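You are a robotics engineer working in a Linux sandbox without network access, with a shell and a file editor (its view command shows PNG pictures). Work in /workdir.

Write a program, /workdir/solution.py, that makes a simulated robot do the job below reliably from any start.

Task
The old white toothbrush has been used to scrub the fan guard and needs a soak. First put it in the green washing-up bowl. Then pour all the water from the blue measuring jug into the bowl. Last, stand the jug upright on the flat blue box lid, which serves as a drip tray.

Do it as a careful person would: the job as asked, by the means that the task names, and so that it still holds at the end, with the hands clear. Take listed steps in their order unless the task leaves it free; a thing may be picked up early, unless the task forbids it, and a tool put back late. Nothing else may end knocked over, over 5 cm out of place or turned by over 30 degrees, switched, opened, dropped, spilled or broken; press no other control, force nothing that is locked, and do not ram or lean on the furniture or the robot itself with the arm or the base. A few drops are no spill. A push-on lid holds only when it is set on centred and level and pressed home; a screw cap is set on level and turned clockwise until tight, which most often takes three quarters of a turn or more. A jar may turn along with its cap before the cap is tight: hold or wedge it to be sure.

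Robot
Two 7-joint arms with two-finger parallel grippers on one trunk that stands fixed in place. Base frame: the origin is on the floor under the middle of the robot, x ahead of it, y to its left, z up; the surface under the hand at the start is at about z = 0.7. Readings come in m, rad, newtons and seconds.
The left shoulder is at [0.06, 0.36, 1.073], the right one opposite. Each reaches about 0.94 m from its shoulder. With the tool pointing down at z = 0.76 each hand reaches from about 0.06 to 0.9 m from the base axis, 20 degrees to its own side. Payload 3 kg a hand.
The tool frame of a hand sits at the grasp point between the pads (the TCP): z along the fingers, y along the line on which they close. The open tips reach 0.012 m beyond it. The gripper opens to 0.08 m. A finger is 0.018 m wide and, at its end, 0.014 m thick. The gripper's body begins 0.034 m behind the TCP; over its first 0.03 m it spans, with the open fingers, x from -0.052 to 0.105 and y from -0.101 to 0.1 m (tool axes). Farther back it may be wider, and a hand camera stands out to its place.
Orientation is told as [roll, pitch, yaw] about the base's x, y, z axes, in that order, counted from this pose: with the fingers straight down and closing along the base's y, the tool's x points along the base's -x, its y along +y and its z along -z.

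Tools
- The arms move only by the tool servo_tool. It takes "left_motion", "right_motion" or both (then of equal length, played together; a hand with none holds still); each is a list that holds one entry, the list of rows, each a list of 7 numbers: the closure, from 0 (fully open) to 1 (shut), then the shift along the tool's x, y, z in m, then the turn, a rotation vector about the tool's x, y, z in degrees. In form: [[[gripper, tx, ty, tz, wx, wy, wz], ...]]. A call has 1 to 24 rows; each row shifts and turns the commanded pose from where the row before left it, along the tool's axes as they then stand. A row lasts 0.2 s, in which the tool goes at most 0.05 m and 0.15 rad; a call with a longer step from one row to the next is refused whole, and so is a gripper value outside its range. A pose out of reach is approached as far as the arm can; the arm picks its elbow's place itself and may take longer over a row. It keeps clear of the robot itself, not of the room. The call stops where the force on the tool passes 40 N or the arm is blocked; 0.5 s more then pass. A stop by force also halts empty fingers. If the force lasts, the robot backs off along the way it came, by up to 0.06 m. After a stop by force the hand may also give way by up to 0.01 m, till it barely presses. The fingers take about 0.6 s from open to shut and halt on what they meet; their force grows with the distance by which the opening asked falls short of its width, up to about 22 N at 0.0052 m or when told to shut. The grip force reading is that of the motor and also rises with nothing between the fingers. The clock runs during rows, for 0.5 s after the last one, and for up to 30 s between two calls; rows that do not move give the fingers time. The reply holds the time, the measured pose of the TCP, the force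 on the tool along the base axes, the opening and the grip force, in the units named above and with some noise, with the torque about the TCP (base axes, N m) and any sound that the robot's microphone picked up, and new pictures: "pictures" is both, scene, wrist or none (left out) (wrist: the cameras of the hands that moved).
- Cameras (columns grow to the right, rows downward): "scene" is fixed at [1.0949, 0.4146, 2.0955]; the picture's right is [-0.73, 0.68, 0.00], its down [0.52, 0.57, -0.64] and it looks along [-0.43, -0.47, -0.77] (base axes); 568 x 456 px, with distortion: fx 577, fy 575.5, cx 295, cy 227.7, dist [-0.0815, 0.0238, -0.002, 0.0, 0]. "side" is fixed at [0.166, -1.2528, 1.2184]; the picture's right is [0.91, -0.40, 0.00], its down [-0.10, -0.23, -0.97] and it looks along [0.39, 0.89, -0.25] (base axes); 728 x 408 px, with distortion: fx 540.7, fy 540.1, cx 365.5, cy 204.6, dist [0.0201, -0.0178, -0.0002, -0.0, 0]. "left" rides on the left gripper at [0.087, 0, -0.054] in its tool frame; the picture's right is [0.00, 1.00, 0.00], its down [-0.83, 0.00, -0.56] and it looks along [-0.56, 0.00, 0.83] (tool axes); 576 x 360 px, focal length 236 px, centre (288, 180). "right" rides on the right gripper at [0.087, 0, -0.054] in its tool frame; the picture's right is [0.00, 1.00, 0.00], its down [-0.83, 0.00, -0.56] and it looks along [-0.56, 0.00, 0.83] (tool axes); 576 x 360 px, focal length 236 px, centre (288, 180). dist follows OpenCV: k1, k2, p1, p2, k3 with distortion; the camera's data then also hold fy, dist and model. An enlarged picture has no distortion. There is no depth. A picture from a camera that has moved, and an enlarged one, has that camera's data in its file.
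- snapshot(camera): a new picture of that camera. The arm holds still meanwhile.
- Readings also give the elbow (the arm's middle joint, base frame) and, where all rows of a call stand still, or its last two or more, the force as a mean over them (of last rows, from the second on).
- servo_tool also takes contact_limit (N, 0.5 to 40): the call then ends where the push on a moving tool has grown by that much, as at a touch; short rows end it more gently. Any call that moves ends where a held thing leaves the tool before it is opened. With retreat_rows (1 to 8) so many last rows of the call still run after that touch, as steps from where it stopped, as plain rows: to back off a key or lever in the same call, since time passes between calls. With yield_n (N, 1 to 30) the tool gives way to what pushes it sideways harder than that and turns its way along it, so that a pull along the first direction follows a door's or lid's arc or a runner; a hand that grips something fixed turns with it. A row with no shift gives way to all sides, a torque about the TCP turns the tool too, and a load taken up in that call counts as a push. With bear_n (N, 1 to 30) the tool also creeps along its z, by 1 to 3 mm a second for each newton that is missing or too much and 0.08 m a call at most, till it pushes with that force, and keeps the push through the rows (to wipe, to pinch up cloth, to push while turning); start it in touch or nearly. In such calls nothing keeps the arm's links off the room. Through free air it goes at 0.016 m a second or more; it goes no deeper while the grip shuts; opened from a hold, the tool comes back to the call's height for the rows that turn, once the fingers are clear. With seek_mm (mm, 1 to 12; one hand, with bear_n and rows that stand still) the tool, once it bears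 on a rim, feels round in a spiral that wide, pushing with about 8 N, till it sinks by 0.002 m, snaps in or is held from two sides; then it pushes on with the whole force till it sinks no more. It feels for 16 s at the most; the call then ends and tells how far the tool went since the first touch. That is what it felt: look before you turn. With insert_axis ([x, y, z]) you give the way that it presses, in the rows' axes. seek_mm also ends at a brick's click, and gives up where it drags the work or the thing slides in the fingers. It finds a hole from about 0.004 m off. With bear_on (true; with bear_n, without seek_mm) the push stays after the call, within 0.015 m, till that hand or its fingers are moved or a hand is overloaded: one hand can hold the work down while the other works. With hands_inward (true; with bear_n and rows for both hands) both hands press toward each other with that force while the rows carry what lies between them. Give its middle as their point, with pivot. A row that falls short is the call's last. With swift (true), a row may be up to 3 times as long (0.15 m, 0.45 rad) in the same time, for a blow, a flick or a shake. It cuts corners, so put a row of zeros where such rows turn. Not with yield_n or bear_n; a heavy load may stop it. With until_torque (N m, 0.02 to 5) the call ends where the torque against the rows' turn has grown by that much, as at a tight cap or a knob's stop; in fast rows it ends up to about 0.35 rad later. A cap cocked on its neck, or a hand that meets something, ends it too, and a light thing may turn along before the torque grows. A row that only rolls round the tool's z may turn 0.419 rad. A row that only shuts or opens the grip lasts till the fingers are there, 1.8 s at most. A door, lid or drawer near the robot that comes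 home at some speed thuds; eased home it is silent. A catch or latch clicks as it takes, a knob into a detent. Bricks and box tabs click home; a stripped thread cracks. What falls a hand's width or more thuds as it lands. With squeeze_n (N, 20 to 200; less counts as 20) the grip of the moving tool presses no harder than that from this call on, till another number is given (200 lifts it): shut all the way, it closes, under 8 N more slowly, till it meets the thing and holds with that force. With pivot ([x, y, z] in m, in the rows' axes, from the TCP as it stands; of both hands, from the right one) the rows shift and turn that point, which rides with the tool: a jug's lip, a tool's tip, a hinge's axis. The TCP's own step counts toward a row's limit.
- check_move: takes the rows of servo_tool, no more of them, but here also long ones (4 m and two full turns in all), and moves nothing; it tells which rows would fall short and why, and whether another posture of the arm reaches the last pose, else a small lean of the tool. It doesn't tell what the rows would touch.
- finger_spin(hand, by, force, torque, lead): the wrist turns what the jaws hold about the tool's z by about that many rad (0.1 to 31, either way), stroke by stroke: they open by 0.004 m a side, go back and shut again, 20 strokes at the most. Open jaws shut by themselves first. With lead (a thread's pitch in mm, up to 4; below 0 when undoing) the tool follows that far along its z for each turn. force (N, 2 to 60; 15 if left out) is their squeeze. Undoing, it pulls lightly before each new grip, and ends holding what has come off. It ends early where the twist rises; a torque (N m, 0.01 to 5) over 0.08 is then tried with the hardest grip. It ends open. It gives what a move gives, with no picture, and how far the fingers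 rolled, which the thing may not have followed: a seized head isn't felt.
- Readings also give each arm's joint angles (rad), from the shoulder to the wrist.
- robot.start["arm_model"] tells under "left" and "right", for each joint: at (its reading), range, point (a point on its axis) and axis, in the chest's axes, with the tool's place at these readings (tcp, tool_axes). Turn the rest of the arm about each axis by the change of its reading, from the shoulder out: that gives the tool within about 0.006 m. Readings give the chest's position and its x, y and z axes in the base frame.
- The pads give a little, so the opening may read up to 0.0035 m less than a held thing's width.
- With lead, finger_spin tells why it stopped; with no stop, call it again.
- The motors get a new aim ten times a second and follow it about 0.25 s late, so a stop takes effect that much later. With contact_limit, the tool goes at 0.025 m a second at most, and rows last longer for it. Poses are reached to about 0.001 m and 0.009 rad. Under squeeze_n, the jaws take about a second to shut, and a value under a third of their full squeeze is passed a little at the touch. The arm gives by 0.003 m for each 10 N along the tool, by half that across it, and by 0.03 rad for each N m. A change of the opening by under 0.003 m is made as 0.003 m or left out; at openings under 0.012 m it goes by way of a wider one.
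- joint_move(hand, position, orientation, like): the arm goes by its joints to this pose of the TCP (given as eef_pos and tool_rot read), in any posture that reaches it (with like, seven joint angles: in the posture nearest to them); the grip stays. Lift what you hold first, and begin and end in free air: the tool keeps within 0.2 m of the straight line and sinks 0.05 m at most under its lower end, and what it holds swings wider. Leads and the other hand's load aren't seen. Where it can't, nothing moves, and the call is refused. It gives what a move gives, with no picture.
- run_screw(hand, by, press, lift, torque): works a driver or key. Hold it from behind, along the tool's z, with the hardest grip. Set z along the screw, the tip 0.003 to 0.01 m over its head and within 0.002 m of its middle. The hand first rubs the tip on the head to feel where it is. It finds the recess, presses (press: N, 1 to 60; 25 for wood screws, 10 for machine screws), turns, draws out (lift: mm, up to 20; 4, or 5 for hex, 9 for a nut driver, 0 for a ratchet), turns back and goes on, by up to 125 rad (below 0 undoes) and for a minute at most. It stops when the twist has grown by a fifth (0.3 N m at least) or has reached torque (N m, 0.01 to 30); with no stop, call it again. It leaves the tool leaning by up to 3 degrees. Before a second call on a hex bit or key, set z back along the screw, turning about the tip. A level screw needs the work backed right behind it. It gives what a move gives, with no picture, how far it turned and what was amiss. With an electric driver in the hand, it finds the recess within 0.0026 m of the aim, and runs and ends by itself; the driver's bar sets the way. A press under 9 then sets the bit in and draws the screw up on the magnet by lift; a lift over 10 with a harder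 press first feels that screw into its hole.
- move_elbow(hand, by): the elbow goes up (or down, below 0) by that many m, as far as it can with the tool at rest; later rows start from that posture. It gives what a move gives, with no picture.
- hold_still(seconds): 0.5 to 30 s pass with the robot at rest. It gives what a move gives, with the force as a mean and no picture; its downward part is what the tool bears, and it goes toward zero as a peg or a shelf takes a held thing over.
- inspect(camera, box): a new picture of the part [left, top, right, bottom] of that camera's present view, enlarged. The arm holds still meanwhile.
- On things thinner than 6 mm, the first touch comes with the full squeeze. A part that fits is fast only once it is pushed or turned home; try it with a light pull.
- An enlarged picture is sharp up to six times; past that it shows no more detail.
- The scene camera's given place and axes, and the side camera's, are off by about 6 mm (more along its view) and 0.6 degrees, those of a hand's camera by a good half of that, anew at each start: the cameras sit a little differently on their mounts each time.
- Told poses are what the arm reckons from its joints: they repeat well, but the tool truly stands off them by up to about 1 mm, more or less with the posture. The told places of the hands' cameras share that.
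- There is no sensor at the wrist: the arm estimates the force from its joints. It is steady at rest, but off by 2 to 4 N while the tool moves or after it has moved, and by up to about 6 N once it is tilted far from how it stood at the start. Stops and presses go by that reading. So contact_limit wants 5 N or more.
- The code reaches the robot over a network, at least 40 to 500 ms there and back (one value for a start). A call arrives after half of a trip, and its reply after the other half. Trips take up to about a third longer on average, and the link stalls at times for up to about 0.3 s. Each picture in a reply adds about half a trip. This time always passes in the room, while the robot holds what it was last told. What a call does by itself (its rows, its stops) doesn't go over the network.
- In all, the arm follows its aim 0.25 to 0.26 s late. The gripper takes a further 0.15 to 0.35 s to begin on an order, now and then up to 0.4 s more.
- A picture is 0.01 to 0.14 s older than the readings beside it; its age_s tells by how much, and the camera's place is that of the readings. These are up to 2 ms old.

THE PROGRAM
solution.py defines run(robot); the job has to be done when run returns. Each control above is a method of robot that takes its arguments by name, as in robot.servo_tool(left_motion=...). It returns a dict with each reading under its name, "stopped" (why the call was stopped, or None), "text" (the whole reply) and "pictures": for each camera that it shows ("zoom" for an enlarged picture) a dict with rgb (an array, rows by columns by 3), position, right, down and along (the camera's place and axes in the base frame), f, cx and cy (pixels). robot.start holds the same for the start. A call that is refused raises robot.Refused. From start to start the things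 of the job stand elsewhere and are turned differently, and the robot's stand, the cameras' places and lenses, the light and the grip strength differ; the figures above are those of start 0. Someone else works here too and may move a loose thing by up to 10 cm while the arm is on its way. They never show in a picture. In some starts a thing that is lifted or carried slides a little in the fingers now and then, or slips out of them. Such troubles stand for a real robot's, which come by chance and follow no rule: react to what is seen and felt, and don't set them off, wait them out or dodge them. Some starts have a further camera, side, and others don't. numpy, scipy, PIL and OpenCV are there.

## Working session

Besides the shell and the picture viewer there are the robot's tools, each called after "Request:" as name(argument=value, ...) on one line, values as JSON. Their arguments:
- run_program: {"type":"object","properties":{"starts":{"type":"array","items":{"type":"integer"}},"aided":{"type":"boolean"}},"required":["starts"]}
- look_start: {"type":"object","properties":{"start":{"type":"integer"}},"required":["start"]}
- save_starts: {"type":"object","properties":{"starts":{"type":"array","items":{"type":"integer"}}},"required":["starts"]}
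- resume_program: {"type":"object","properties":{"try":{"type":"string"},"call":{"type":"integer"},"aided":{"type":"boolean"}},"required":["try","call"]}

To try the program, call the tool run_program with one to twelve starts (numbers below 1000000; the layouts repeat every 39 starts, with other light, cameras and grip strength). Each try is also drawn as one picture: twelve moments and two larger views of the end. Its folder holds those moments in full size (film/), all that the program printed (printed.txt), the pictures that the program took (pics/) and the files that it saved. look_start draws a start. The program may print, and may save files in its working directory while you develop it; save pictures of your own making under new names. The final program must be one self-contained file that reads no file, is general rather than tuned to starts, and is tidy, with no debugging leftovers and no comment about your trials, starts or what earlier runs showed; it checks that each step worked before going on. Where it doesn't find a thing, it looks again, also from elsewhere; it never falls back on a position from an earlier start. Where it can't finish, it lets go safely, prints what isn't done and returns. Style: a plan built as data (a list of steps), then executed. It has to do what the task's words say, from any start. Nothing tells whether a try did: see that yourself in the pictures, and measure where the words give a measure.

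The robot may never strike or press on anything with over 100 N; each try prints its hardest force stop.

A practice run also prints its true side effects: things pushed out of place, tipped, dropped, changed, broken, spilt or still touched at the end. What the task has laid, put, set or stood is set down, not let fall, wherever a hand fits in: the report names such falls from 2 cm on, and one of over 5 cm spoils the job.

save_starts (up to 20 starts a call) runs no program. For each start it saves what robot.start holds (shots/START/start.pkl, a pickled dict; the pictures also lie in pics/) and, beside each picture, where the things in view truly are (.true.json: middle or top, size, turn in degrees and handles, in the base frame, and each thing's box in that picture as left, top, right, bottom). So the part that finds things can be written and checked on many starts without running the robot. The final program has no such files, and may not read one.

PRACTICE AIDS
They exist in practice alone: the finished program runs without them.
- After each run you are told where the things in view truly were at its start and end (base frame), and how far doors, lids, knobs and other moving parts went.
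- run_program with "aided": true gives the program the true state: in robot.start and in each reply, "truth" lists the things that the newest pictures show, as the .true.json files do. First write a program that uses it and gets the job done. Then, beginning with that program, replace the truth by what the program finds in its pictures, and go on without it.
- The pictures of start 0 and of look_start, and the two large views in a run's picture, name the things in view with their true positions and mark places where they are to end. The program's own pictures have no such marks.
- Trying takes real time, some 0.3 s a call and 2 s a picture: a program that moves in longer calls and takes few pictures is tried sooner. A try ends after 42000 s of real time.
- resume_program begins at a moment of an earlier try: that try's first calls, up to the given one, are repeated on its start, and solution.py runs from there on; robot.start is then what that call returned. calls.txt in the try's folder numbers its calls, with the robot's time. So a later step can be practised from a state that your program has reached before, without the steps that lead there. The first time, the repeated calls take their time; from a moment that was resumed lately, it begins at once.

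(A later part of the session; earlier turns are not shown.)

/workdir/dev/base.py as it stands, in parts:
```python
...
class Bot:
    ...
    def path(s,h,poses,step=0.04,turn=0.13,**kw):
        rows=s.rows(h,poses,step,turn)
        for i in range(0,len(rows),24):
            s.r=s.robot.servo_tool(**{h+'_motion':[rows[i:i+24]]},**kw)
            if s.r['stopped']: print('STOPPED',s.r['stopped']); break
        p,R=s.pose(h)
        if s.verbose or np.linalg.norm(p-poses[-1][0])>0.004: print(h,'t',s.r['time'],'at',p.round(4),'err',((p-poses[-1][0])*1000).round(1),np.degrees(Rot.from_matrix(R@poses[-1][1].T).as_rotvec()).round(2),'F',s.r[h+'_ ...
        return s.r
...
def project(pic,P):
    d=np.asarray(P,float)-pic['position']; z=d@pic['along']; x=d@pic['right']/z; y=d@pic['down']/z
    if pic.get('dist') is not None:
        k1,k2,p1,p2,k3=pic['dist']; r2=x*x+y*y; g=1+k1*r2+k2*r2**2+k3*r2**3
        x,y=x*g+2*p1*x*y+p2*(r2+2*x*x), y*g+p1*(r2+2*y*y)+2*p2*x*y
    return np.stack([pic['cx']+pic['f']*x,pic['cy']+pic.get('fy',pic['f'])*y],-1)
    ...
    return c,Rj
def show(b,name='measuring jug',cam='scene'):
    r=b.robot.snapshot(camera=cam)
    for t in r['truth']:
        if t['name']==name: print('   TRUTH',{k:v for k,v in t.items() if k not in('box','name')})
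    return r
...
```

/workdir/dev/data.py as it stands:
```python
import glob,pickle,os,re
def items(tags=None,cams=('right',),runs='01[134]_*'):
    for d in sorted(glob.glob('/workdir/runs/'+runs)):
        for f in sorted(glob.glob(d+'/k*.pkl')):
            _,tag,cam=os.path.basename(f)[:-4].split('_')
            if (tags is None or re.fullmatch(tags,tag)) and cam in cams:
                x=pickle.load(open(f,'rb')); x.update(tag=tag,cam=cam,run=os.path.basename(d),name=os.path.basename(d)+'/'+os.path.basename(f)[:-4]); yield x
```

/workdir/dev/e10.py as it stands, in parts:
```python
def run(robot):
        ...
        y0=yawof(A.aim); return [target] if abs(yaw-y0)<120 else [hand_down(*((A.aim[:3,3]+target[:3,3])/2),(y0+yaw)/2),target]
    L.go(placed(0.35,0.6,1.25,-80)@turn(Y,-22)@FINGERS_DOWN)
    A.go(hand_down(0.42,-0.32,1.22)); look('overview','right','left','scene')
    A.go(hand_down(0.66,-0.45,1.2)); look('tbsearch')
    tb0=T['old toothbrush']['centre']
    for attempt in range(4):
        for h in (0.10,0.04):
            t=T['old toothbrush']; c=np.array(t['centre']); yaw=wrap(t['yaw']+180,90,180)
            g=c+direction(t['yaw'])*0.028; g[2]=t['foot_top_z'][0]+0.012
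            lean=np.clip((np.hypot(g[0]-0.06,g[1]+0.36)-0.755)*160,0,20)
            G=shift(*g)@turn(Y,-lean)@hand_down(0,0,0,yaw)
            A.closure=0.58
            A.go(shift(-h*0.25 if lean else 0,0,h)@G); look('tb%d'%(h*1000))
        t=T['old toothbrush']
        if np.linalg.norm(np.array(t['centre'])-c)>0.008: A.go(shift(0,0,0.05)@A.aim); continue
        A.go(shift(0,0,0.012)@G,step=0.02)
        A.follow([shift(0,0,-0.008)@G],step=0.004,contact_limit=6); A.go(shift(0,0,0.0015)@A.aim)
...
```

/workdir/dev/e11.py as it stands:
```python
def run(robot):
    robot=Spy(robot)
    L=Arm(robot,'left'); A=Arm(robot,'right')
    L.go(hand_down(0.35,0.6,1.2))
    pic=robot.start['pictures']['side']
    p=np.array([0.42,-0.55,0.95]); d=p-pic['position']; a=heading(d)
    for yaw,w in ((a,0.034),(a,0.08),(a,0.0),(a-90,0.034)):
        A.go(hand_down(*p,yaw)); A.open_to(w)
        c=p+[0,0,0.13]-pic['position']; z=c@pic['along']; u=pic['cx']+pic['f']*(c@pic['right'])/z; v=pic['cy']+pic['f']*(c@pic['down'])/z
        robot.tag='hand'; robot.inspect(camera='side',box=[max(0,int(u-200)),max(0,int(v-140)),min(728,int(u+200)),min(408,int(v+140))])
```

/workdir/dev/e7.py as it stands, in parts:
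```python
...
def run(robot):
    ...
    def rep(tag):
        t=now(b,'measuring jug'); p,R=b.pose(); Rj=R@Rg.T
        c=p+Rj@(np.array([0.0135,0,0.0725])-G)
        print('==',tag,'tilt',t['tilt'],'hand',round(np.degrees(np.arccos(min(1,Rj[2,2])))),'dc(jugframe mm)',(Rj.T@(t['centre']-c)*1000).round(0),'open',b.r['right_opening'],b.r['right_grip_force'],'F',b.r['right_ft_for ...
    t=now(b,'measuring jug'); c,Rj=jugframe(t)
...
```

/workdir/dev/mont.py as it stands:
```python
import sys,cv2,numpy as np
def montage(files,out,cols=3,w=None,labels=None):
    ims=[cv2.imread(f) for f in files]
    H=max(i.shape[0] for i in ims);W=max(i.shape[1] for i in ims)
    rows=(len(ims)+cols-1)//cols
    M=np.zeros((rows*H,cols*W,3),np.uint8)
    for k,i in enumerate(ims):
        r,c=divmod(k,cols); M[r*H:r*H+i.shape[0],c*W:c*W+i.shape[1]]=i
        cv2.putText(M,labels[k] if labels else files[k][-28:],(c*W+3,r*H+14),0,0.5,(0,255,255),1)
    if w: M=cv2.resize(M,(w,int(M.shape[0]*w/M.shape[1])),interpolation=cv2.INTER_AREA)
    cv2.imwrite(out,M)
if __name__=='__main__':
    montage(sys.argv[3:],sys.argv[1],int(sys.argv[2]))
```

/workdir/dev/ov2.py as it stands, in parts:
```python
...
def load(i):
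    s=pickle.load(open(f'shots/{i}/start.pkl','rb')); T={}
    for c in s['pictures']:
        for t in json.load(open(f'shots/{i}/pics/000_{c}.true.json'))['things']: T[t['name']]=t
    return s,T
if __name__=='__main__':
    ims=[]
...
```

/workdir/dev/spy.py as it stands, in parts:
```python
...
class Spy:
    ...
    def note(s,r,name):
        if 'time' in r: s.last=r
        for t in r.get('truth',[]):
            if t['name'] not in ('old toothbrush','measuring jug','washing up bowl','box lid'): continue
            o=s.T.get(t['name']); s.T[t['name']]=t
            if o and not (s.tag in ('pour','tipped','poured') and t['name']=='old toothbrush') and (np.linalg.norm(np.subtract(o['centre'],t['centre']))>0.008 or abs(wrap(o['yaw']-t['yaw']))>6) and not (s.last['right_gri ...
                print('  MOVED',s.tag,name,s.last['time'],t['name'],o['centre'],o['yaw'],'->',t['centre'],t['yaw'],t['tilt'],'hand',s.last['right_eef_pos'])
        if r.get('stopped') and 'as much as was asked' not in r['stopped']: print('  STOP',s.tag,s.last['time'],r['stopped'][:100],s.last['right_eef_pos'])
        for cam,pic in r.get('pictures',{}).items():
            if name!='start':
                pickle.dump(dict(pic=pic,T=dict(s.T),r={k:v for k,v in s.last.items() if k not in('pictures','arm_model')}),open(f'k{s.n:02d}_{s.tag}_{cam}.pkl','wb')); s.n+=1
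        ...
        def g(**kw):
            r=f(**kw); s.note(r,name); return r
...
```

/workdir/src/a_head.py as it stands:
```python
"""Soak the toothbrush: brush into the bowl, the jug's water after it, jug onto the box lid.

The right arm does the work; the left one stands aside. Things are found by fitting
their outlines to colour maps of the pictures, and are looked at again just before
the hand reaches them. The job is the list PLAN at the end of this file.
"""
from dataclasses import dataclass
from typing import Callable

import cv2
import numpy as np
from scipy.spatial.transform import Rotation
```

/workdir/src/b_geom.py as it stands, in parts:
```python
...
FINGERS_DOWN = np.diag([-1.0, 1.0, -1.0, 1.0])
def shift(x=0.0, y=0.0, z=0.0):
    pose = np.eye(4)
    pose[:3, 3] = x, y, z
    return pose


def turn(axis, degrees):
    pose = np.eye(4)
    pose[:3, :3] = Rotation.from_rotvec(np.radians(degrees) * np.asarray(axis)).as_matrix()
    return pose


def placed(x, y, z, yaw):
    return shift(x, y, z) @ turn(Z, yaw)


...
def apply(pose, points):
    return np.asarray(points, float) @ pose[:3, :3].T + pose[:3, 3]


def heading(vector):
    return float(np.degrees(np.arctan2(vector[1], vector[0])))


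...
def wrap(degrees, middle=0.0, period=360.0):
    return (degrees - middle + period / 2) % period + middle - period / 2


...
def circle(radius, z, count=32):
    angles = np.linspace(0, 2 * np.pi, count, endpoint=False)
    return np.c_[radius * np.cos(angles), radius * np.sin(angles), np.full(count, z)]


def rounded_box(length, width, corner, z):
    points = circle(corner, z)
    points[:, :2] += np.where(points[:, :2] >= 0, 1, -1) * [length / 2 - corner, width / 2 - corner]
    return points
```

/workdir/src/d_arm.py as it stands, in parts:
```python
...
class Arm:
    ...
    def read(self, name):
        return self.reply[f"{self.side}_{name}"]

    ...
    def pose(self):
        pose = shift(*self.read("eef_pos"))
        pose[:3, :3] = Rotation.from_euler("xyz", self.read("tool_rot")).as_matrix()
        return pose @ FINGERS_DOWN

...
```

View /workdir/dev/m1.png

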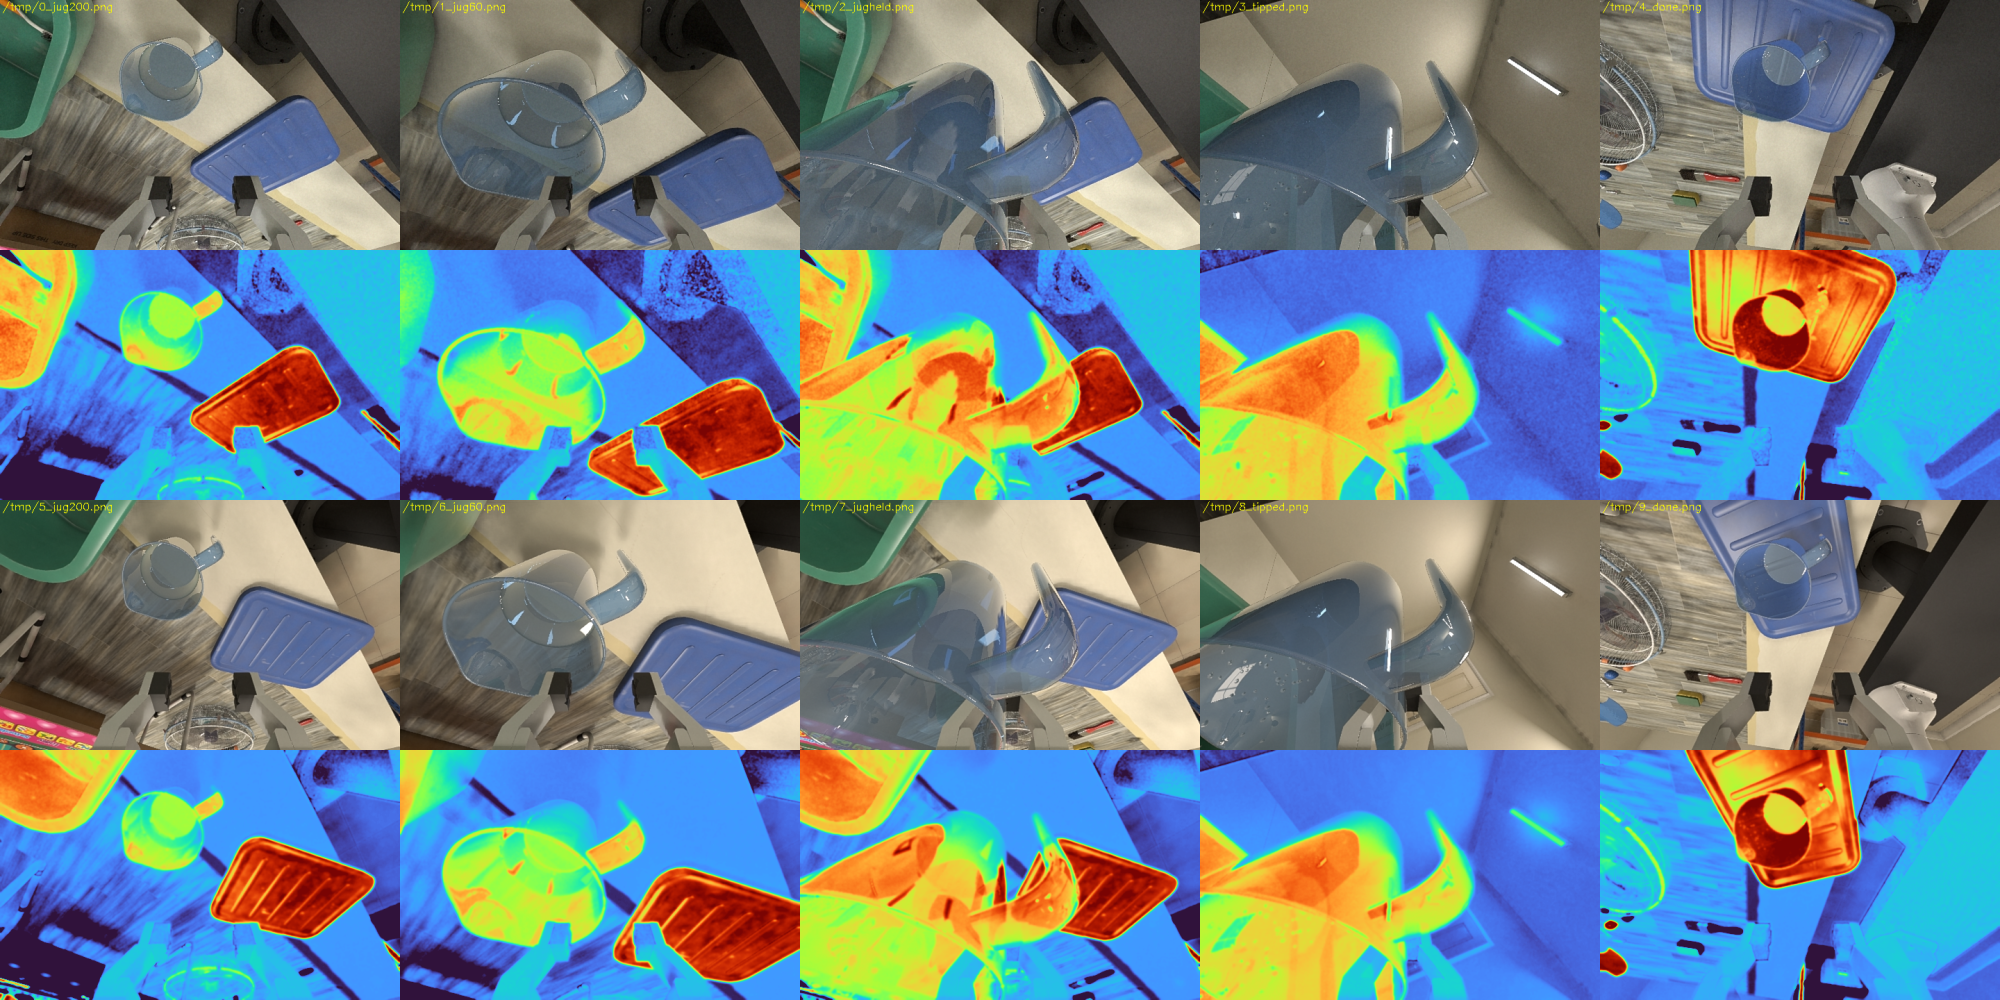

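```bash
cd /workdir; cat > dev/t.py <<'E'
import sys; sys.path.insert(0,'dev')
from data import *
from base import project
from mont import montage
exec(open('src/a_head.py').read()+open('src/b_geom.py').read())
def avg(tags,name,dx,z,ex,ey,s,grid,base=0.7,cond=lambda x:True):
    u,v=np.meshgrid(np.arange(-ex,ex,s),np.arange(ey,-ey,-s)); S=0;W=0
    for x in items(tags,runs='01[34]_*'):
        t=x['T'][name]
        if t['tilt']>3 or not cond(x): continue
        F=placed(*t['centre'][:2],base,t['yaw'])@shift(dx); P=apply(F,np.stack([u,v,0*u+z],-1)); uv=project(x['pic'],P).astype(np.float32)
        ok=(uv[...,0]>0)&(uv[...,0]<575)&(uv[...,1]>0)&(uv[...,1]<359)
        S=S+cv2.remap(x['pic']['rgb'][:,:,::-1],uv[...,0],uv[...,1],cv2.INTER_LINEAR)*ok[...,None].astype(float); W=W+ok[...,None]
    im=np.clip(S/np.maximum(W,1)*1.4,0,255).astype(np.uint8)
    for a in np.arange(-20,21)*grid:
        X_=int((a+ex)/s); Y_=int((ey-a)/s)
        for b in np.arange(-20,21)*grid: cv2.circle(im,(X_,int((ey-b)/s)),1,(0,0,255),-1)
        if round(a/grid)%2==0: cv2.putText(im,'%g'%round(a*100,1),(X_-8,30),0,0.4,(0,255,255)); cv2.putText(im,'%g'%round(a*100,1),(2,Y_+4),0,0.4,(0,255,255))
    f='/tmp/%s_%s_%g.png'%(name[-4:],tags[:6],z); cv2.imwrite(f,im); return f
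o=[avg('jug200|jug60','measuring jug',-.0135,0.145,0.12,0.08,0.0003,0.01),avg('jug200','measuring jug',-.0135,0.135,0.12,0.08,0.0003,0.01),
avg('done','measuring jug',-.0135,0.003,0.12,0.08,0.0003,0.01,0.72),avg('overview|jugsearch|bowl112','washing up bowl',0,0.15,0.24,0.18,0.0006,0.02),avg('overview|jugsearch|jug200','box lid',0,0.015,0.24,0.18,0.0006,0.02),
avg('tb40|tb100','old toothbrush',0,0.008,0.12,0.08,0.0003,0.01,0.95,lambda x:x['T']['old toothbrush']['centre'][2]>0.96)]
montage(o,'dev/m1.png',2)
E
python dev/t.py
```

```text
(no output)
```

View /workdir/dev/m1.png

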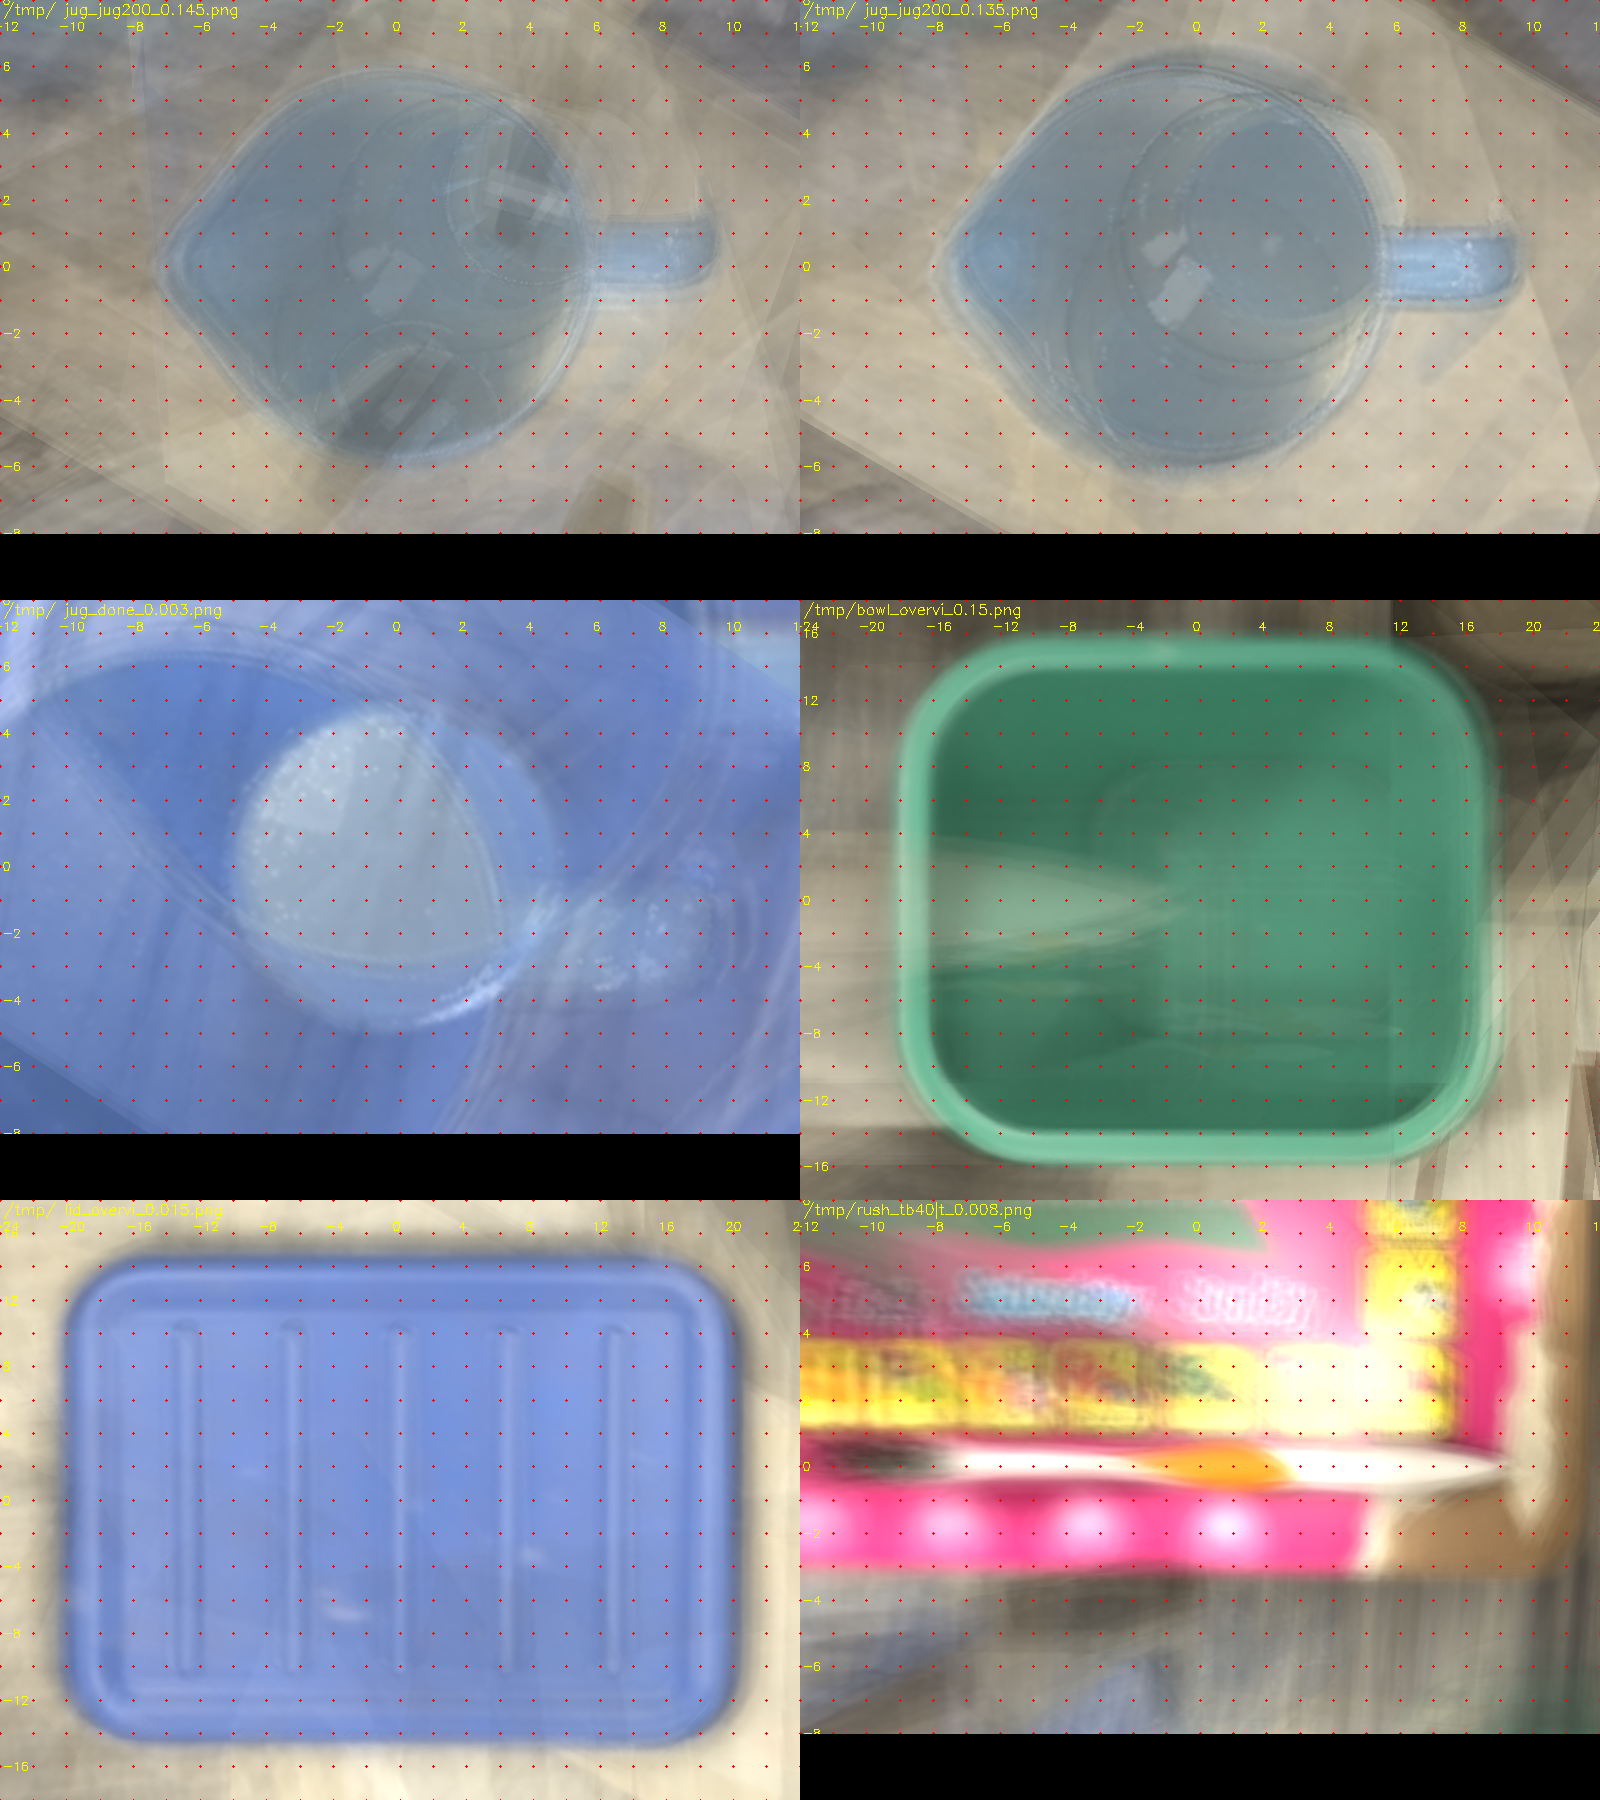

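```bash
cd /workdir; cat > dev/t.py <<'E'
import sys; sys.path.insert(0,'dev')
from data import *
from base import project
exec(open('src/a_head.py').read()+open('src/b_geom.py').read())
def rect(pic,F,plane,s=0.00015):
    u,v=np.meshgrid(np.arange(-0.11,0.11,s),np.arange(0.035,-0.025,-s))
    P=apply(F,np.stack([u,0*u,v] if plane=='xz' else [u,v,0*u],-1)); uv=project(pic,P).astype(np.float32)
    im=cv2.remap(pic['rgb'][:,:,::-1].copy(),uv[...,0],uv[...,1],cv2.INTER_LINEAR)
    for a in np.arange(-10,11):
        for b in np.arange(-2,4): cv2.circle(im,(int((a/100+0.11)/s),int((0.035-b/100)/s)),2,(255,0,0) if b else (0,255,0),-1)
        cv2.putText(im,str(a),(int((a/100+0.11)/s)-5,15),0,0.5,(0,255,255))
    return im
d=pickle.load(open('runs/009_start9/k02_tbside_right.pkl','rb'))
ims=[rect(d['pic'],placed(0.848,-0.492,0.956,-85),'xz')]
d=pickle.load(open('runs/009_start9/k01_tbtop_rightz.pkl','rb'))
ims+=[rect(d['pic'],placed(0.848,-0.492,0.956,-85),'xy')]
d=pickle.load(open('runs/014_start8/k09_tb100_right.pkl','rb')) if os.path.exists('runs/014_start8/k09_tb100_right.pkl') else None
print(d['r']['right_eef_pos'])
ims+=[rect(d['pic'],placed(0.662,-0.545,0.706,-83),'xy')]
cv2.imwrite('dev/m1.png',np.vstack(ims))
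for x in items('tb.*',runs='014_start1[56]'): t=x['T']['old toothbrush']; print(x['name'],t['centre'],t['yaw'],t['tilt'])
for x in items('tb.*',runs='014_start8'): t=x['T']['old toothbrush']; print(x['name'],t['centre'],t['yaw'],t['tilt'])
E
python dev/t.py
```

```text
[0.6667, -0.5728, 0.815]
014_start15/k03_tbsearch_right [0.798, -0.491, 0.963] -85.0 0
014_start15/k04_tb100_right [0.798, -0.491, 0.963] -85.0 0
014_start15/k05_tb40_right [0.798, -0.491, 0.963] -85.0 0
014_start15/k06_tbheld_right [0.798, -0.494, 0.963] -89.0 0
014_start15/k07_tbsearch_right [0.798, -0.494, 0.963] -89.0 0
014_start15/k09_tb100_right [0.798, -0.494, 0.963] -89.0 0
014_start15/k10_tb40_right [0.798, -0.494, 0.963] -89.0 0
014_start15/k11_tbheld_right [0.797, -0.494, 1.053] -89.0 0
014_start16/k03_tbsearch_right [0.848, -0.491, 0.963] -85.0 0
014_start16/k04_tb100_right [0.848, -0.491, 0.963] -85.0 0
014_start16/k05_tb40_right [0.848, -0.491, 0.963] -85.0 0
014_start16/k06_tbheld_right [0.844, -0.496, 0.963] -85.0 0
014_start16/k07_tbsearch_right [0.844, -0.496, 0.963] -85.0 0
014_start16/k09_tb100_right [0.844, -0.496, 0.963] -85.0 0
014_start16/k10_tb40_right [0.844, -0.496, 0.963] -85.0 0
014_start16/k11_tbheld_right [0.83, -0.496, 1.053] -85.0 3
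014_start8/k03_tbsearch_right [0.798, -0.392, 0.963] -85.0 0
014_start8/k04_tb100_right [0.798, -0.392, 0.963] -85.0 0
014_start8/k05_tb40_right [0.798, -0.392, 0.963] -85.0 0
014_start8/k06_tbheld_right [0.662, -0.545, 0.706] -83.0 90
014_start8/k07_tbsearch_right [0.662, -0.545, 0.706] -83.0 90
014_start8/k09_tb100_right [0.662, -0.545, 0.706] -83.0 90
```

View /workdir/dev/m1.png

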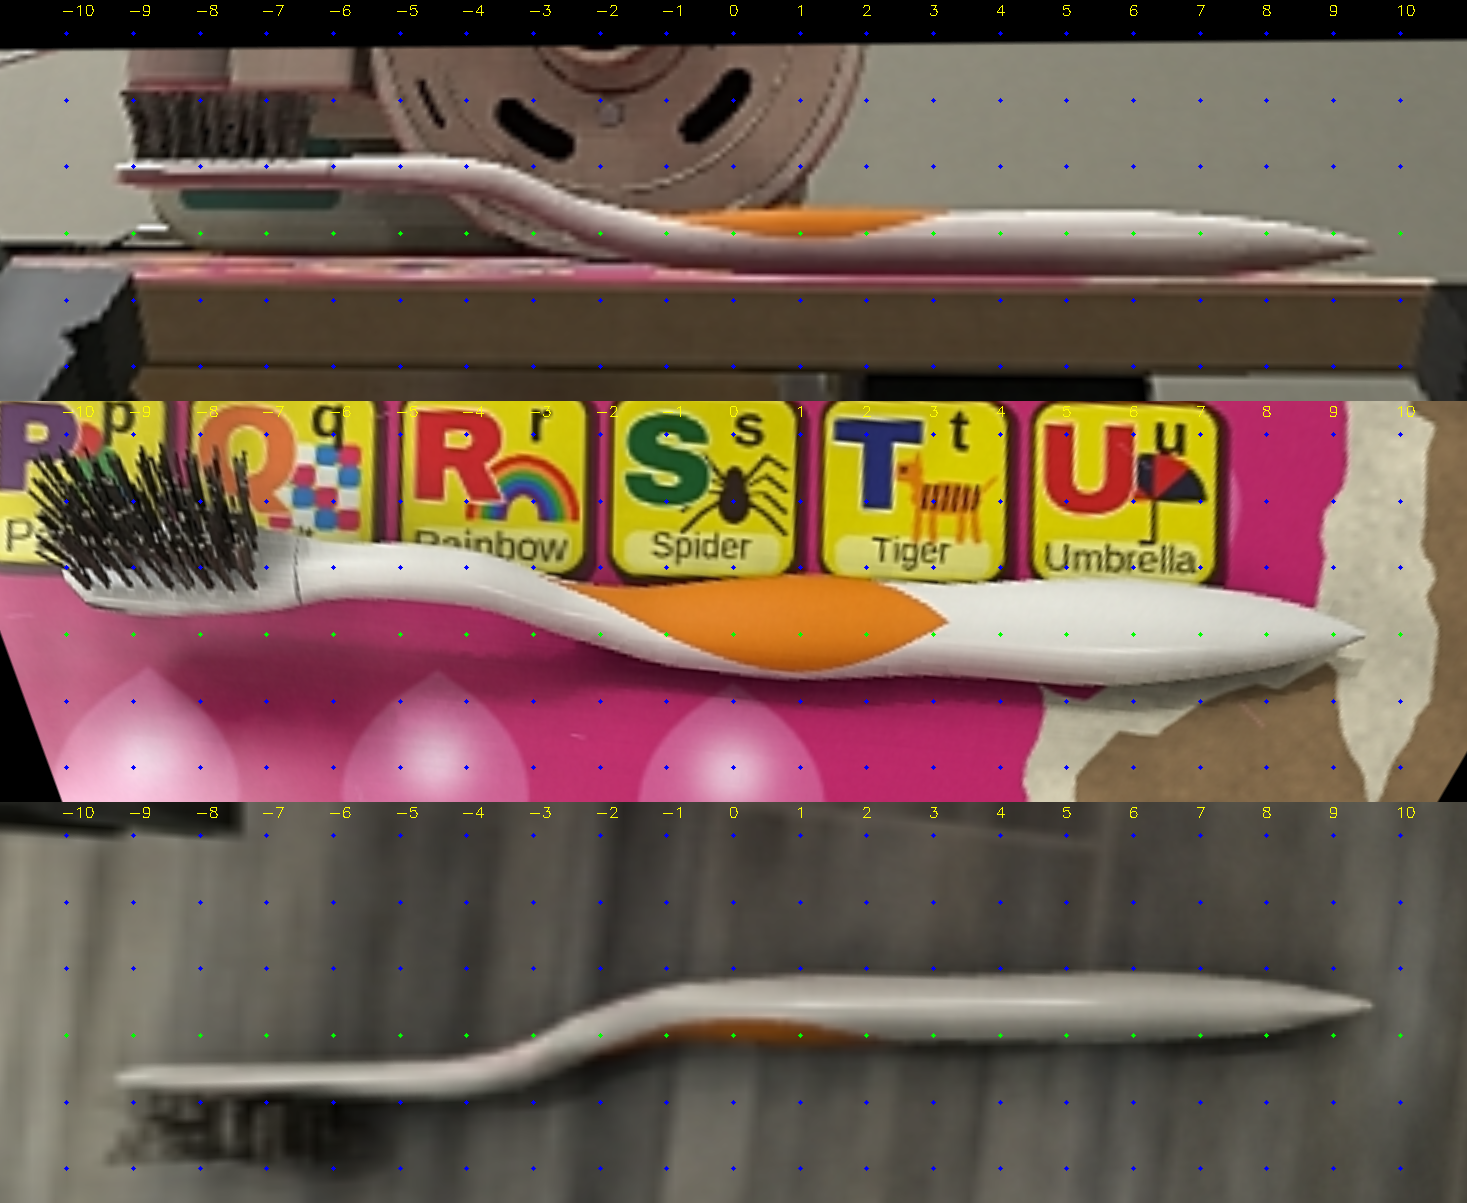

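```bash
cd /workdir; cat > src/c_vision.py <<'E'
# ---------------------------------------------------------------- the things

BENCH_Z = 0.70
LAP_TABLE_Z = BENCH_Z + 0.25
LID_HEIGHT = 0.02
BOWL_HEIGHT = 0.15
JUG_HEIGHT, JUG_RADIUS, JUG_FOOT_RADIUS = 0.145, 0.059, 0.05
JUG_LIP = np.array([-0.072, 0.0, JUG_HEIGHT])       # the jug's x points to its handle
BRUSH_RADIUS = 0.0055                               # the brush's x points to its tail


@dataclass
class Edge:
    """Points on the border of a coloured patch, with the way out of it at each."""
    colour: str
    points: np.ndarray
    normals: np.ndarray
    depth: float = 1.0                              # how far the patch goes on inward

    def moved(self, pose):
        return Edge(self.colour, apply(pose, self.points), self.normals @ pose[:3, :3].T, self.depth)


@dataclass
class Outline:
    """The edges of a thing. Its fit begins with a tolerance of `coarse` and ends at `fine`."""
    edges: list
    anchor: tuple                                   # a point of it that has the first edge's colour
    radius: float
    coarse: float
    fine: float
    needed: float                                   # the least match that counts as seen


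def loop_edge(colour, points):
    tangents = np.roll(points, -1, 0) - np.roll(points, 1, 0)
    return Edge(colour, points, np.cross(tangents / np.linalg.norm(tangents, axis=1, keepdims=True), Z))


def bar_edge(colour, spine, half_width):
    normals = np.repeat([Y, -Y], len(spine), 0)
    return Edge(colour, np.vstack([spine, spine]) + half_width * normals, normals, half_width)


def jug_rim():
    points = circle(JUG_RADIUS, JUG_HEIGHT, 48)
    off_lip = np.abs(np.arctan2(points[:, 1], -points[:, 0]))
    points[:, :2] /= np.cos(np.maximum(np.arccos(JUG_RADIUS / -JUG_LIP[0]) - off_lip, 0))[:, None]
    return points


def brush_outline(roll):
    """The brush on its back (roll 0) or on either side (90, -90)."""
    def bar(colour, start, end, half_width):
        spine = np.linspace([start[0], 0, start[1]], [end[0], 0, end[1]], 4)
        return bar_edge(colour, apply(turn(X, roll), spine), half_width)

    if roll:
        middle = [bar("white", (0.025, -0.001), (-0.01, -0.001), 0.004), bar("white", (-0.04, 0.011), (-0.085, 0.011), 0.002)]
    else:
        middle = [bar("orange", (0.018, 0.003), (-0.005, 0.003), 0.004), bar("white", (-0.038, 0.011), (-0.058, 0.011), 0.003)]
    edges = [bar("white", (0.04, 0), (0.075, 0), 0.005), *middle, bar("dark", (-0.07, 0.018), (-0.086, 0.018), 0.005)]
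    return Outline(edges, (0.055, 0, 0), 0.07, 0.006, 0.003, 0.5)


JUG_HANDLE = bar_edge("pale blue", np.linspace([0.068, 0, 0.133], [0.09, 0, 0.131], 6), 0.011)
JUG = Outline([loop_edge("pale blue", jug_rim()), JUG_HANDLE], (0, 0, JUG_HEIGHT), 0.06, 0.015, 0.002, 0.5)
JUG_ON_LID = Outline([loop_edge("pale blue", circle(0.048, 0.003))], (0, 0, 0), 0.06, 0.012, 0.004, 0.5)
BOWL = Outline([loop_edge("green", rounded_box(0.36, 0.32, 0.085, BOWL_HEIGHT))], (0, 0, BOWL_HEIGHT), 0.16, 0.04, 0.005, 0.5)
LID = Outline([loop_edge("blue", rounded_box(0.40, 0.29, 0.045, 0.012))], (0, 0, 0.012), 0.16, 0.04, 0.006, 0.5)
BRUSHES = [brush_outline(roll) for roll in (0, 90, -90)]


# ---------------------------------------------------------------- seeing

def ramp(values, low, high):
    return np.clip((values - low) / (high - low), 0, 1)


def log_colours(picture):
    return np.log(cv2.GaussianBlur(picture["rgb"].astype(np.float32), (0, 0), 0.7) + 6)


def colour_cast(picture):
    """The tint of the grey and beige surfaces that fill most of a view of the bench."""
    logs = log_colours(picture).reshape(-1, 3)
    level = logs.mean(1)
    tints = (logs - level[:, None])[level > np.median(level) - 0.5]
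    cast = np.median(tints, 0)
    for _ in range(3):
        cast = np.median(tints[np.abs(tints - cast).max(1) < 0.08], 0)
    return cast


class View:
    """A hand camera's picture as maps of how much each pixel has of each colour."""

    def __init__(self, picture, cast, hidden=()):
        self.position = np.array(picture["position"], float)
        self.lens = np.array([[picture["f"], 0, picture["cx"]], [0, picture["f"], picture["cy"]], [0, 0, 1]]) \
            @ np.array([picture["right"], picture["down"], picture["along"]], float)
        logs = log_colours(picture) - cast
        red, green, blue = logs.transpose(2, 0, 1)
        saturation = logs.max(2) - logs.min(2)
        level = logs.mean(2)
        maps = {"green": ramp(green - red, 0.28, 0.45) * ramp(blue - green, 0.15, 0.05),
                "blue": ramp(blue - green, 0.22, 0.34) * ramp(blue - red, 0.25, 0.4),
                "pink": ramp(red - green, 0.4, 0.7) * ramp(blue - green, 0.15, 0.3),
                "orange": ramp(red - green, 0.15, 0.35) * ramp(green - blue, 0.25, 0.6),
                "white": logs.min(2) / 0.4 - ramp(saturation, 0.25, 0.6),
                "dark": -logs.max(2) / 0.5,
                "blueness": (blue - red) / 0.12}
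        solid = cv2.dilate(np.maximum(maps["green"], maps["blue"]), np.ones((3, 3)))
        maps["pale blue"] = ramp(blue - red, 0.02, 0.26) * ramp(blue - green, -0.03, 0.05) * (1 - solid)
        self.blind = np.zeros(level.shape, np.uint8)
        for points in hidden:
            cv2.fillConvexPoly(self.blind, cv2.convexHull(self.pixels(points).astype(np.int32)), 1)
        self.maps = {name: np.where(self.blind, np.nan, values).astype(np.float32) for name, values in maps.items()}

    def pixels(self, points):
        image = (points - self.position) @ self.lens.T
        return (image[..., :2] / np.maximum(image[..., 2:], 1e-4)).astype(np.float32)

    def sample(self, colour, points):
        return cv2.remap(self.maps[colour], self.pixels(points), None, cv2.INTER_LINEAR, borderValue=np.nan)

    def spots(self, colour, z):
        """Where the pixels that stand out in this colour lie on the level z."""
        values = self.maps[colour]
        if colour == "white":
            values = values - cv2.blur(np.nan_to_num(values, nan=np.nanmean(values)), (41, 41))
        rows, columns = np.nonzero(values > 0.5)
        rays = np.c_[columns, rows, np.ones(len(rows))] @ np.linalg.inv(self.lens).T
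        rays = rays[rays[:, 2] < -0.3]
        return self.position + rays * ((z - self.position[2]) / rays[:, 2:])

    def match(self, outline, frame, places, tolerance):
        """For each place (x, y, yaw in the frame): the outline's contrast, and the share of it in view."""
        angles = np.radians(places[:, 2:])
        scores, shares = [], []
        for edge in outline.edges:
            points = np.vstack([edge.points - min(tolerance, edge.depth) * edge.normals, edge.points + tolerance * edge.normals])
            x, y, z = points.T
            points = np.stack([places[:, :1] + np.cos(angles) * x - np.sin(angles) * y,
                               places[:, 1:2] + np.sin(angles) * x + np.cos(angles) * y, z + 0 * angles], -1)
            inside, outside = np.split(self.sample(edge.colour, apply(frame, points)), 2, 1)
            contrast = np.clip(inside - outside, 0, 1)
            scores.append(np.nansum(contrast, 1) / len(edge.points))
            shares.append(np.isfinite(contrast).mean(1))
        return np.mean(np.sqrt(scores), 0) ** 2, np.mean(shares, 0)

    def fit(self, outline, frame, seeds):
        """Climbs from the best seeds to the pose where the outline matches best."""
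        chance = np.random.default_rng(0)
        scores = np.concatenate([self.match(outline, frame, part, outline.coarse)[0]
                                 for part in np.array_split(seeds, len(seeds) // 10000 + 1)])
        places = seeds[np.argsort(-scores)[:48]]
        for tolerance in np.r_[np.geomspace(outline.coarse, outline.fine, 10), [outline.fine] * 4]:
            steps = chance.standard_t(2, (len(places), 20, 3)) * 0.35 * tolerance * [1, 1, np.degrees(1 / outline.radius)]
            steps[:, 0] = 0
            tried = places[:, None] + steps
            scores = self.match(outline, frame, tried.reshape(-1, 3), tolerance)[0].reshape(len(places), -1)
            places = tried[np.arange(len(places)), scores.argmax(1)]
        x, y, yaw = best = places[scores.max(1).argmax()]
        score, share = self.match(outline, frame, best[None], 2 * outline.fine)
        return Sighting(frame @ placed(x, y, 0, yaw), float(score[0] / max(share[0], 0.4)), outline)

    def find(self, outline, z, near=None, within=0.15):
        """The best sighting of a thing that stands on the level z, near a pose if one is given."""
        chance = np.random.default_rng(0)
        spots = self.spots(outline.edges[0].colour, z + outline.anchor[2])
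        if near is not None:
            spots = spots[np.linalg.norm(spots[:, :2] - near[:2, 3], axis=1) < within + outline.radius]
        if len(spots) < 30:
            return Sighting(np.eye(4), 0.0, outline)
        count = int(300 / outline.coarse)
        yaws = chance.uniform(-np.pi, np.pi, count)
        seeds = np.c_[chance.choice(spots, count)[:, :2] - outline.anchor[0] * np.c_[np.cos(yaws), np.sin(yaws)], np.degrees(yaws)]
        return self.fit(outline, shift(z=z), seeds)


@dataclass
class Sighting:
    pose: np.ndarray
    match: float
    outline: Outline


E
python - <<'E'
s=open('/workdir/src/b_geom.py').read()
a=s.index('def rounded_box')
s=s[:a]+'''def rounded_box(length, width, corner, z, count=64):
    points = circle(corner, z)
    points[:, :2] += np.where(points[:, :2] >= 0, 1, -1) * [length / 2 - corner, width / 2 - corner]
    points = np.vstack([points, points[:1]])
    marks = np.r_[0, np.cumsum(np.linalg.norm(np.diff(points, axis=0), axis=1))]
    return np.transpose([np.interp(np.arange(count) * marks[-1] / count, marks, values) for values in points.T])


'''
s=s.replace("angles = np.linspace(0, 2 * np.pi, count, endpoint=False)","angles = (np.arange(count) + 0.5) * 2 * np.pi / count")
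open('/workdir/src/b_geom.py','w').write(s)
E
cat > dev/vt.py <<'E'
import sys,time,warnings; sys.path.insert(0,'/workdir/dev')
from data import *
exec(''.join(open('/workdir/src/'+f).read() for f in ('a_head.py','b_geom.py','c_vision.py')))
casts={}
def toolpose(r):
    p=shift(*r['right_eef_pos']); p[:3,:3]=Rotation.from_euler('xyz',r['right_tool_rot']).as_matrix(); return p@FINGERS_DOWN
def fingers(r):
    w=r['right_opening']/2; P=toolpose(r)
    return [apply(P,[[x,s*(w+y),z] for x in (-0.012,0.012) for y,z in ((-0.002,0.014),(0.017,0.014),(0.03,-0.034),(0.008,-0.034),(-0.002,-0.014))]) for s in (1,-1)]
def view(x):
    if x['run'] not in casts: casts[x['run']]=colour_cast(next(items('overview|jugsearch',runs=x['run']))['pic'])
    return View(x['pic'],casts[x['run']],fingers(x['r']))
def true(x,name):
    t=x['T'][name]; P=placed(*t['centre'][:2],t['foot_top_z'][0],t['yaw'])
    return P@shift(-0.0135) if 'jug' in name else P
def err(s,P,period=360):
    d=np.linalg.inv(P)@s.pose; return d[0,3]*1000,d[1,3]*1000,wrap(heading(d[:3,0]),0,period)
def draw(x,v,s):
    im=x['pic']['rgb'][:,:,::-1].copy()
    for e in s.outline.edges:
        for u in v.pixels(apply(s.pose,e.points)):
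            if np.abs(u).max()<2000: cv2.circle(im,(int(u[0]),int(u[1])),1,(0,255,255),-1)
    cv2.putText(im,'%.2f'%s.match,(5,40),0,0.6,(0,255,255),2); f='/tmp/'+x['name'].replace('/','_')[4:]+'.png'; cv2.imwrite(f,im); return f
if __name__=='__main__':
    what,tags=sys.argv[1:3]; runs=sys.argv[3] if len(sys.argv)>3 else '01[34]_*'
    O,name,per={'bowl':(BOWL,'washing up bowl',180),'lid':(LID,'box lid',180),'jug':(JUG,'measuring jug',360),'jugl':(JUG_ON_LID,'measuring jug',360)}[what]
    res={}; bad=[]
    for x in items(tags,runs=runs):
        v=view(x); P=true(x,name); t=time.time(); s=v.find(O,0.72 if what=='jugl' else 0.7,near=None if x['tag'] in('overview','jugsearch') else P); e=err(s,P,per)
        res.setdefault(x['tag'],[]).append((*e,s.match,time.time()-t))
        if np.hypot(*e[:2])>(8 if 'jug' in what else 15) or (abs(e[2])>7 and what!='jugl'): print(x['name'],np.round(e,1),round(s.match,2)); bad.append(draw(x,v,s))
    for k,r in res.items():
        r=np.array(r); print(k,len(r),'med',np.median(r[:,:3],0).round(1),'rms',np.sqrt((r[:,:3]**2).mean(0)).round(1),'max',np.abs(r[:,:3]).max(0).round(1),'match',np.sort(r[:,3]).round(2)[[0,1,2,len(r)//2,-1]],'t %.2f'%r[:,4].mean())
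    from mont import montage
    if bad: montage(bad[:12],'/workdir/dev/m1.png',3)
E
python dev/vt.py bowl 'overview|jugsearch|bowl112|bowl93|inbowl|overbowl|poured'; python dev/vt.py lid 'overview|jugsearch|lid19|lid4|done';  python dev/vt.py jugl 'done'; python dev/vt.py jug 'overview|jugsearch|jug200|jug60'
```

```text
013_start20/k16_overbowl_right [35.4 -0.2 -0.6] 0.49
014_start11/k08_bowl93_right [19.3 12.2  0.4] 0.47
014_start11/k09_inbowl_right [21.6 14.8  1.6] 0.48
014_start11/k14_overbowl_right [  8.5  22.2 -84.9] 0.27
014_start11/k16_poured_right [  6.5  19.4 -83. ] 0.27
014_start13/k14_overbowl_right [ 82.3 -23.2  80.6] 0.44
014_start15/k22_overbowl_right [ 17.   97.1 -55.1] 0.34
014_start15/k24_poured_right [-17.3 -16.4 -11.7] 0.28
014_start16/k19_overbowl_right [ -6.5  -4.6 -70.8] 0.24
014_start16/k21_poured_right [  2.9  19.1 -20.6] 0.27
014_start21/k14_overbowl_right [35.5 81.2 39.6] 0.42
014_start21/k16_poured_right [35.8 82.3 39.8] 0.4
014_start22/k16_poured_right [-64.3  45.4 -66. ] 0.43
014_start4/k14_overbowl_right [  5.5  15.7 -84.3] 0.32
014_start5/k08_bowl93_right [20.5 -2.1 -0.1] 0.74
014_start5/k09_inbowl_right [15.5 -1.6  0.3] 0.84
014_start5/k14_overbowl_right [74.7 84.5 24.2] 0.44
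014_start5/k16_poured_right [84.3 88.4 27.3] 0.44
overview 12 med [-3.6 -0.  -0.1] rms [7.  3.8 0.9] max [12.7  7.5  2.2] match [0.75 0.82 0.88 0.99 1.  ] t 0.18
bowl112 11 med [3.4 0.5 0.4] rms [5.1 2.5 0.6] max [9.1 4.5 1. ] match [0.61 0.74 0.74 0.78 0.86] t 0.17
bowl93 11 med [10.   3.8 -0.7] rms [12.4  5.6  1.3] max [20.5 12.2  2.2] match [0.46 0.46 0.47 0.74 0.81] t 0.20
inbowl 11 med [10.6  3.6 -0.9] rms [11.7  5.5  1.3] max [21.6 14.8  2.6] match [0.48 0.53 0.54 0.82 0.91] t 0.19
jugsearch 11 med [-1.7 -1.5 -0.1] rms [5.5 3.3 0.7] max [10.5  6.8  1.9] match [0.86 0.92 0.94 0.99 1.  ] t 0.18
overbowl 11 med [ 8.5  8.3 -3.5] rms [37.3 47.2 53.1] max [82.3 97.1 84.9] match [0.24 0.27 0.32 0.42 0.53] t 0.18
poured 11 med [-0.9  9.4 -3.1] rms [34.3 40.3 35.9] max [84.3 88.4 83. ] match [0.27 0.27 0.28 0.43 0.55] t 0.19
013_start20/k22_lid4_right [16.9  5.5 -4.7] 0.69
overview 12 med [-1.3  1.7 -0.3] rms [5.2 4.  0.8] max [10.9  7.5  2.1] match [0.94 0.95 0.96 0.98 1.  ] t 0.18
jugsearch 11 med [-2.8  2.6 -0.2] rms [5.5 3.8 0.8] max [11.5  7.   1.7] match [0.88 0.9  0.94 0.96 1.  ] t 0.17
lid19 11 med [-1.1 -0.1  0. ] rms [3.6 5.9 0.9] max [ 6.8 10.9  1.8] match [0.54 0.61 0.61 0.64 0.76] t 0.17
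lid4 11 med [ 2.8 -0.4 -0.2] rms [6.9 6.9 1.9] max [16.9 13.   4.7] match [0.53 0.55 0.58 0.63 0.71] t 0.18
done 11 med [ 0.  -0.8 -0.3] rms [3.3 6.1 0.6] max [ 5.7 10.1  0.9] match [0.91 0.92 0.92 0.96 0.99] t 0.18
done 11 med [ 1.4 -0.7 44.5] rms [  2.9   2.7 104.6] max [  6.4   4.8 171.4] match [0.43 0.45 0.47 0.48 0.57] t 0.16
013_start2/k13_jug60_right [ 12.3 -12.2 170.8] 0.38
013_start20/k13_jug60_right [ 3.8 -5.3 95.7] 0.4
014_start21/k00_overview_right [-155.4 -509.9  -79.2] 0.23
014_start21/k10_jugsearch_right [-187.4 -476.5  -58.8] 0.22
overview 12 med [ 0.1  0.6 -0. ] rms [ 44.9 147.2  22.9] max [155.4 509.9  79.2] match [0.23 0.45 0.52 0.64 0.76] t 0.26
jugsearch 11 med [ 0.2 -0.2  0. ] rms [ 56.5 143.7  17.7] max [187.4 476.5  58.8] match [0.22 0.48 0.54 0.6  0.8 ] t 0.26
jug200 12 med [-1.6  0.5  0.2] rms [2.7 2.  0.6] max [4.2 3.6 1.4] match [0.5  0.62 0.7  0.74 0.84] t 0.26
jug60 12 med [ 1.4 -2.6  0.8] rms [ 4.4  4.8 56.6] max [ 12.3  12.2 170.8] match [0.38 0.39 0.4  0.65 0.73] t 0.27
```

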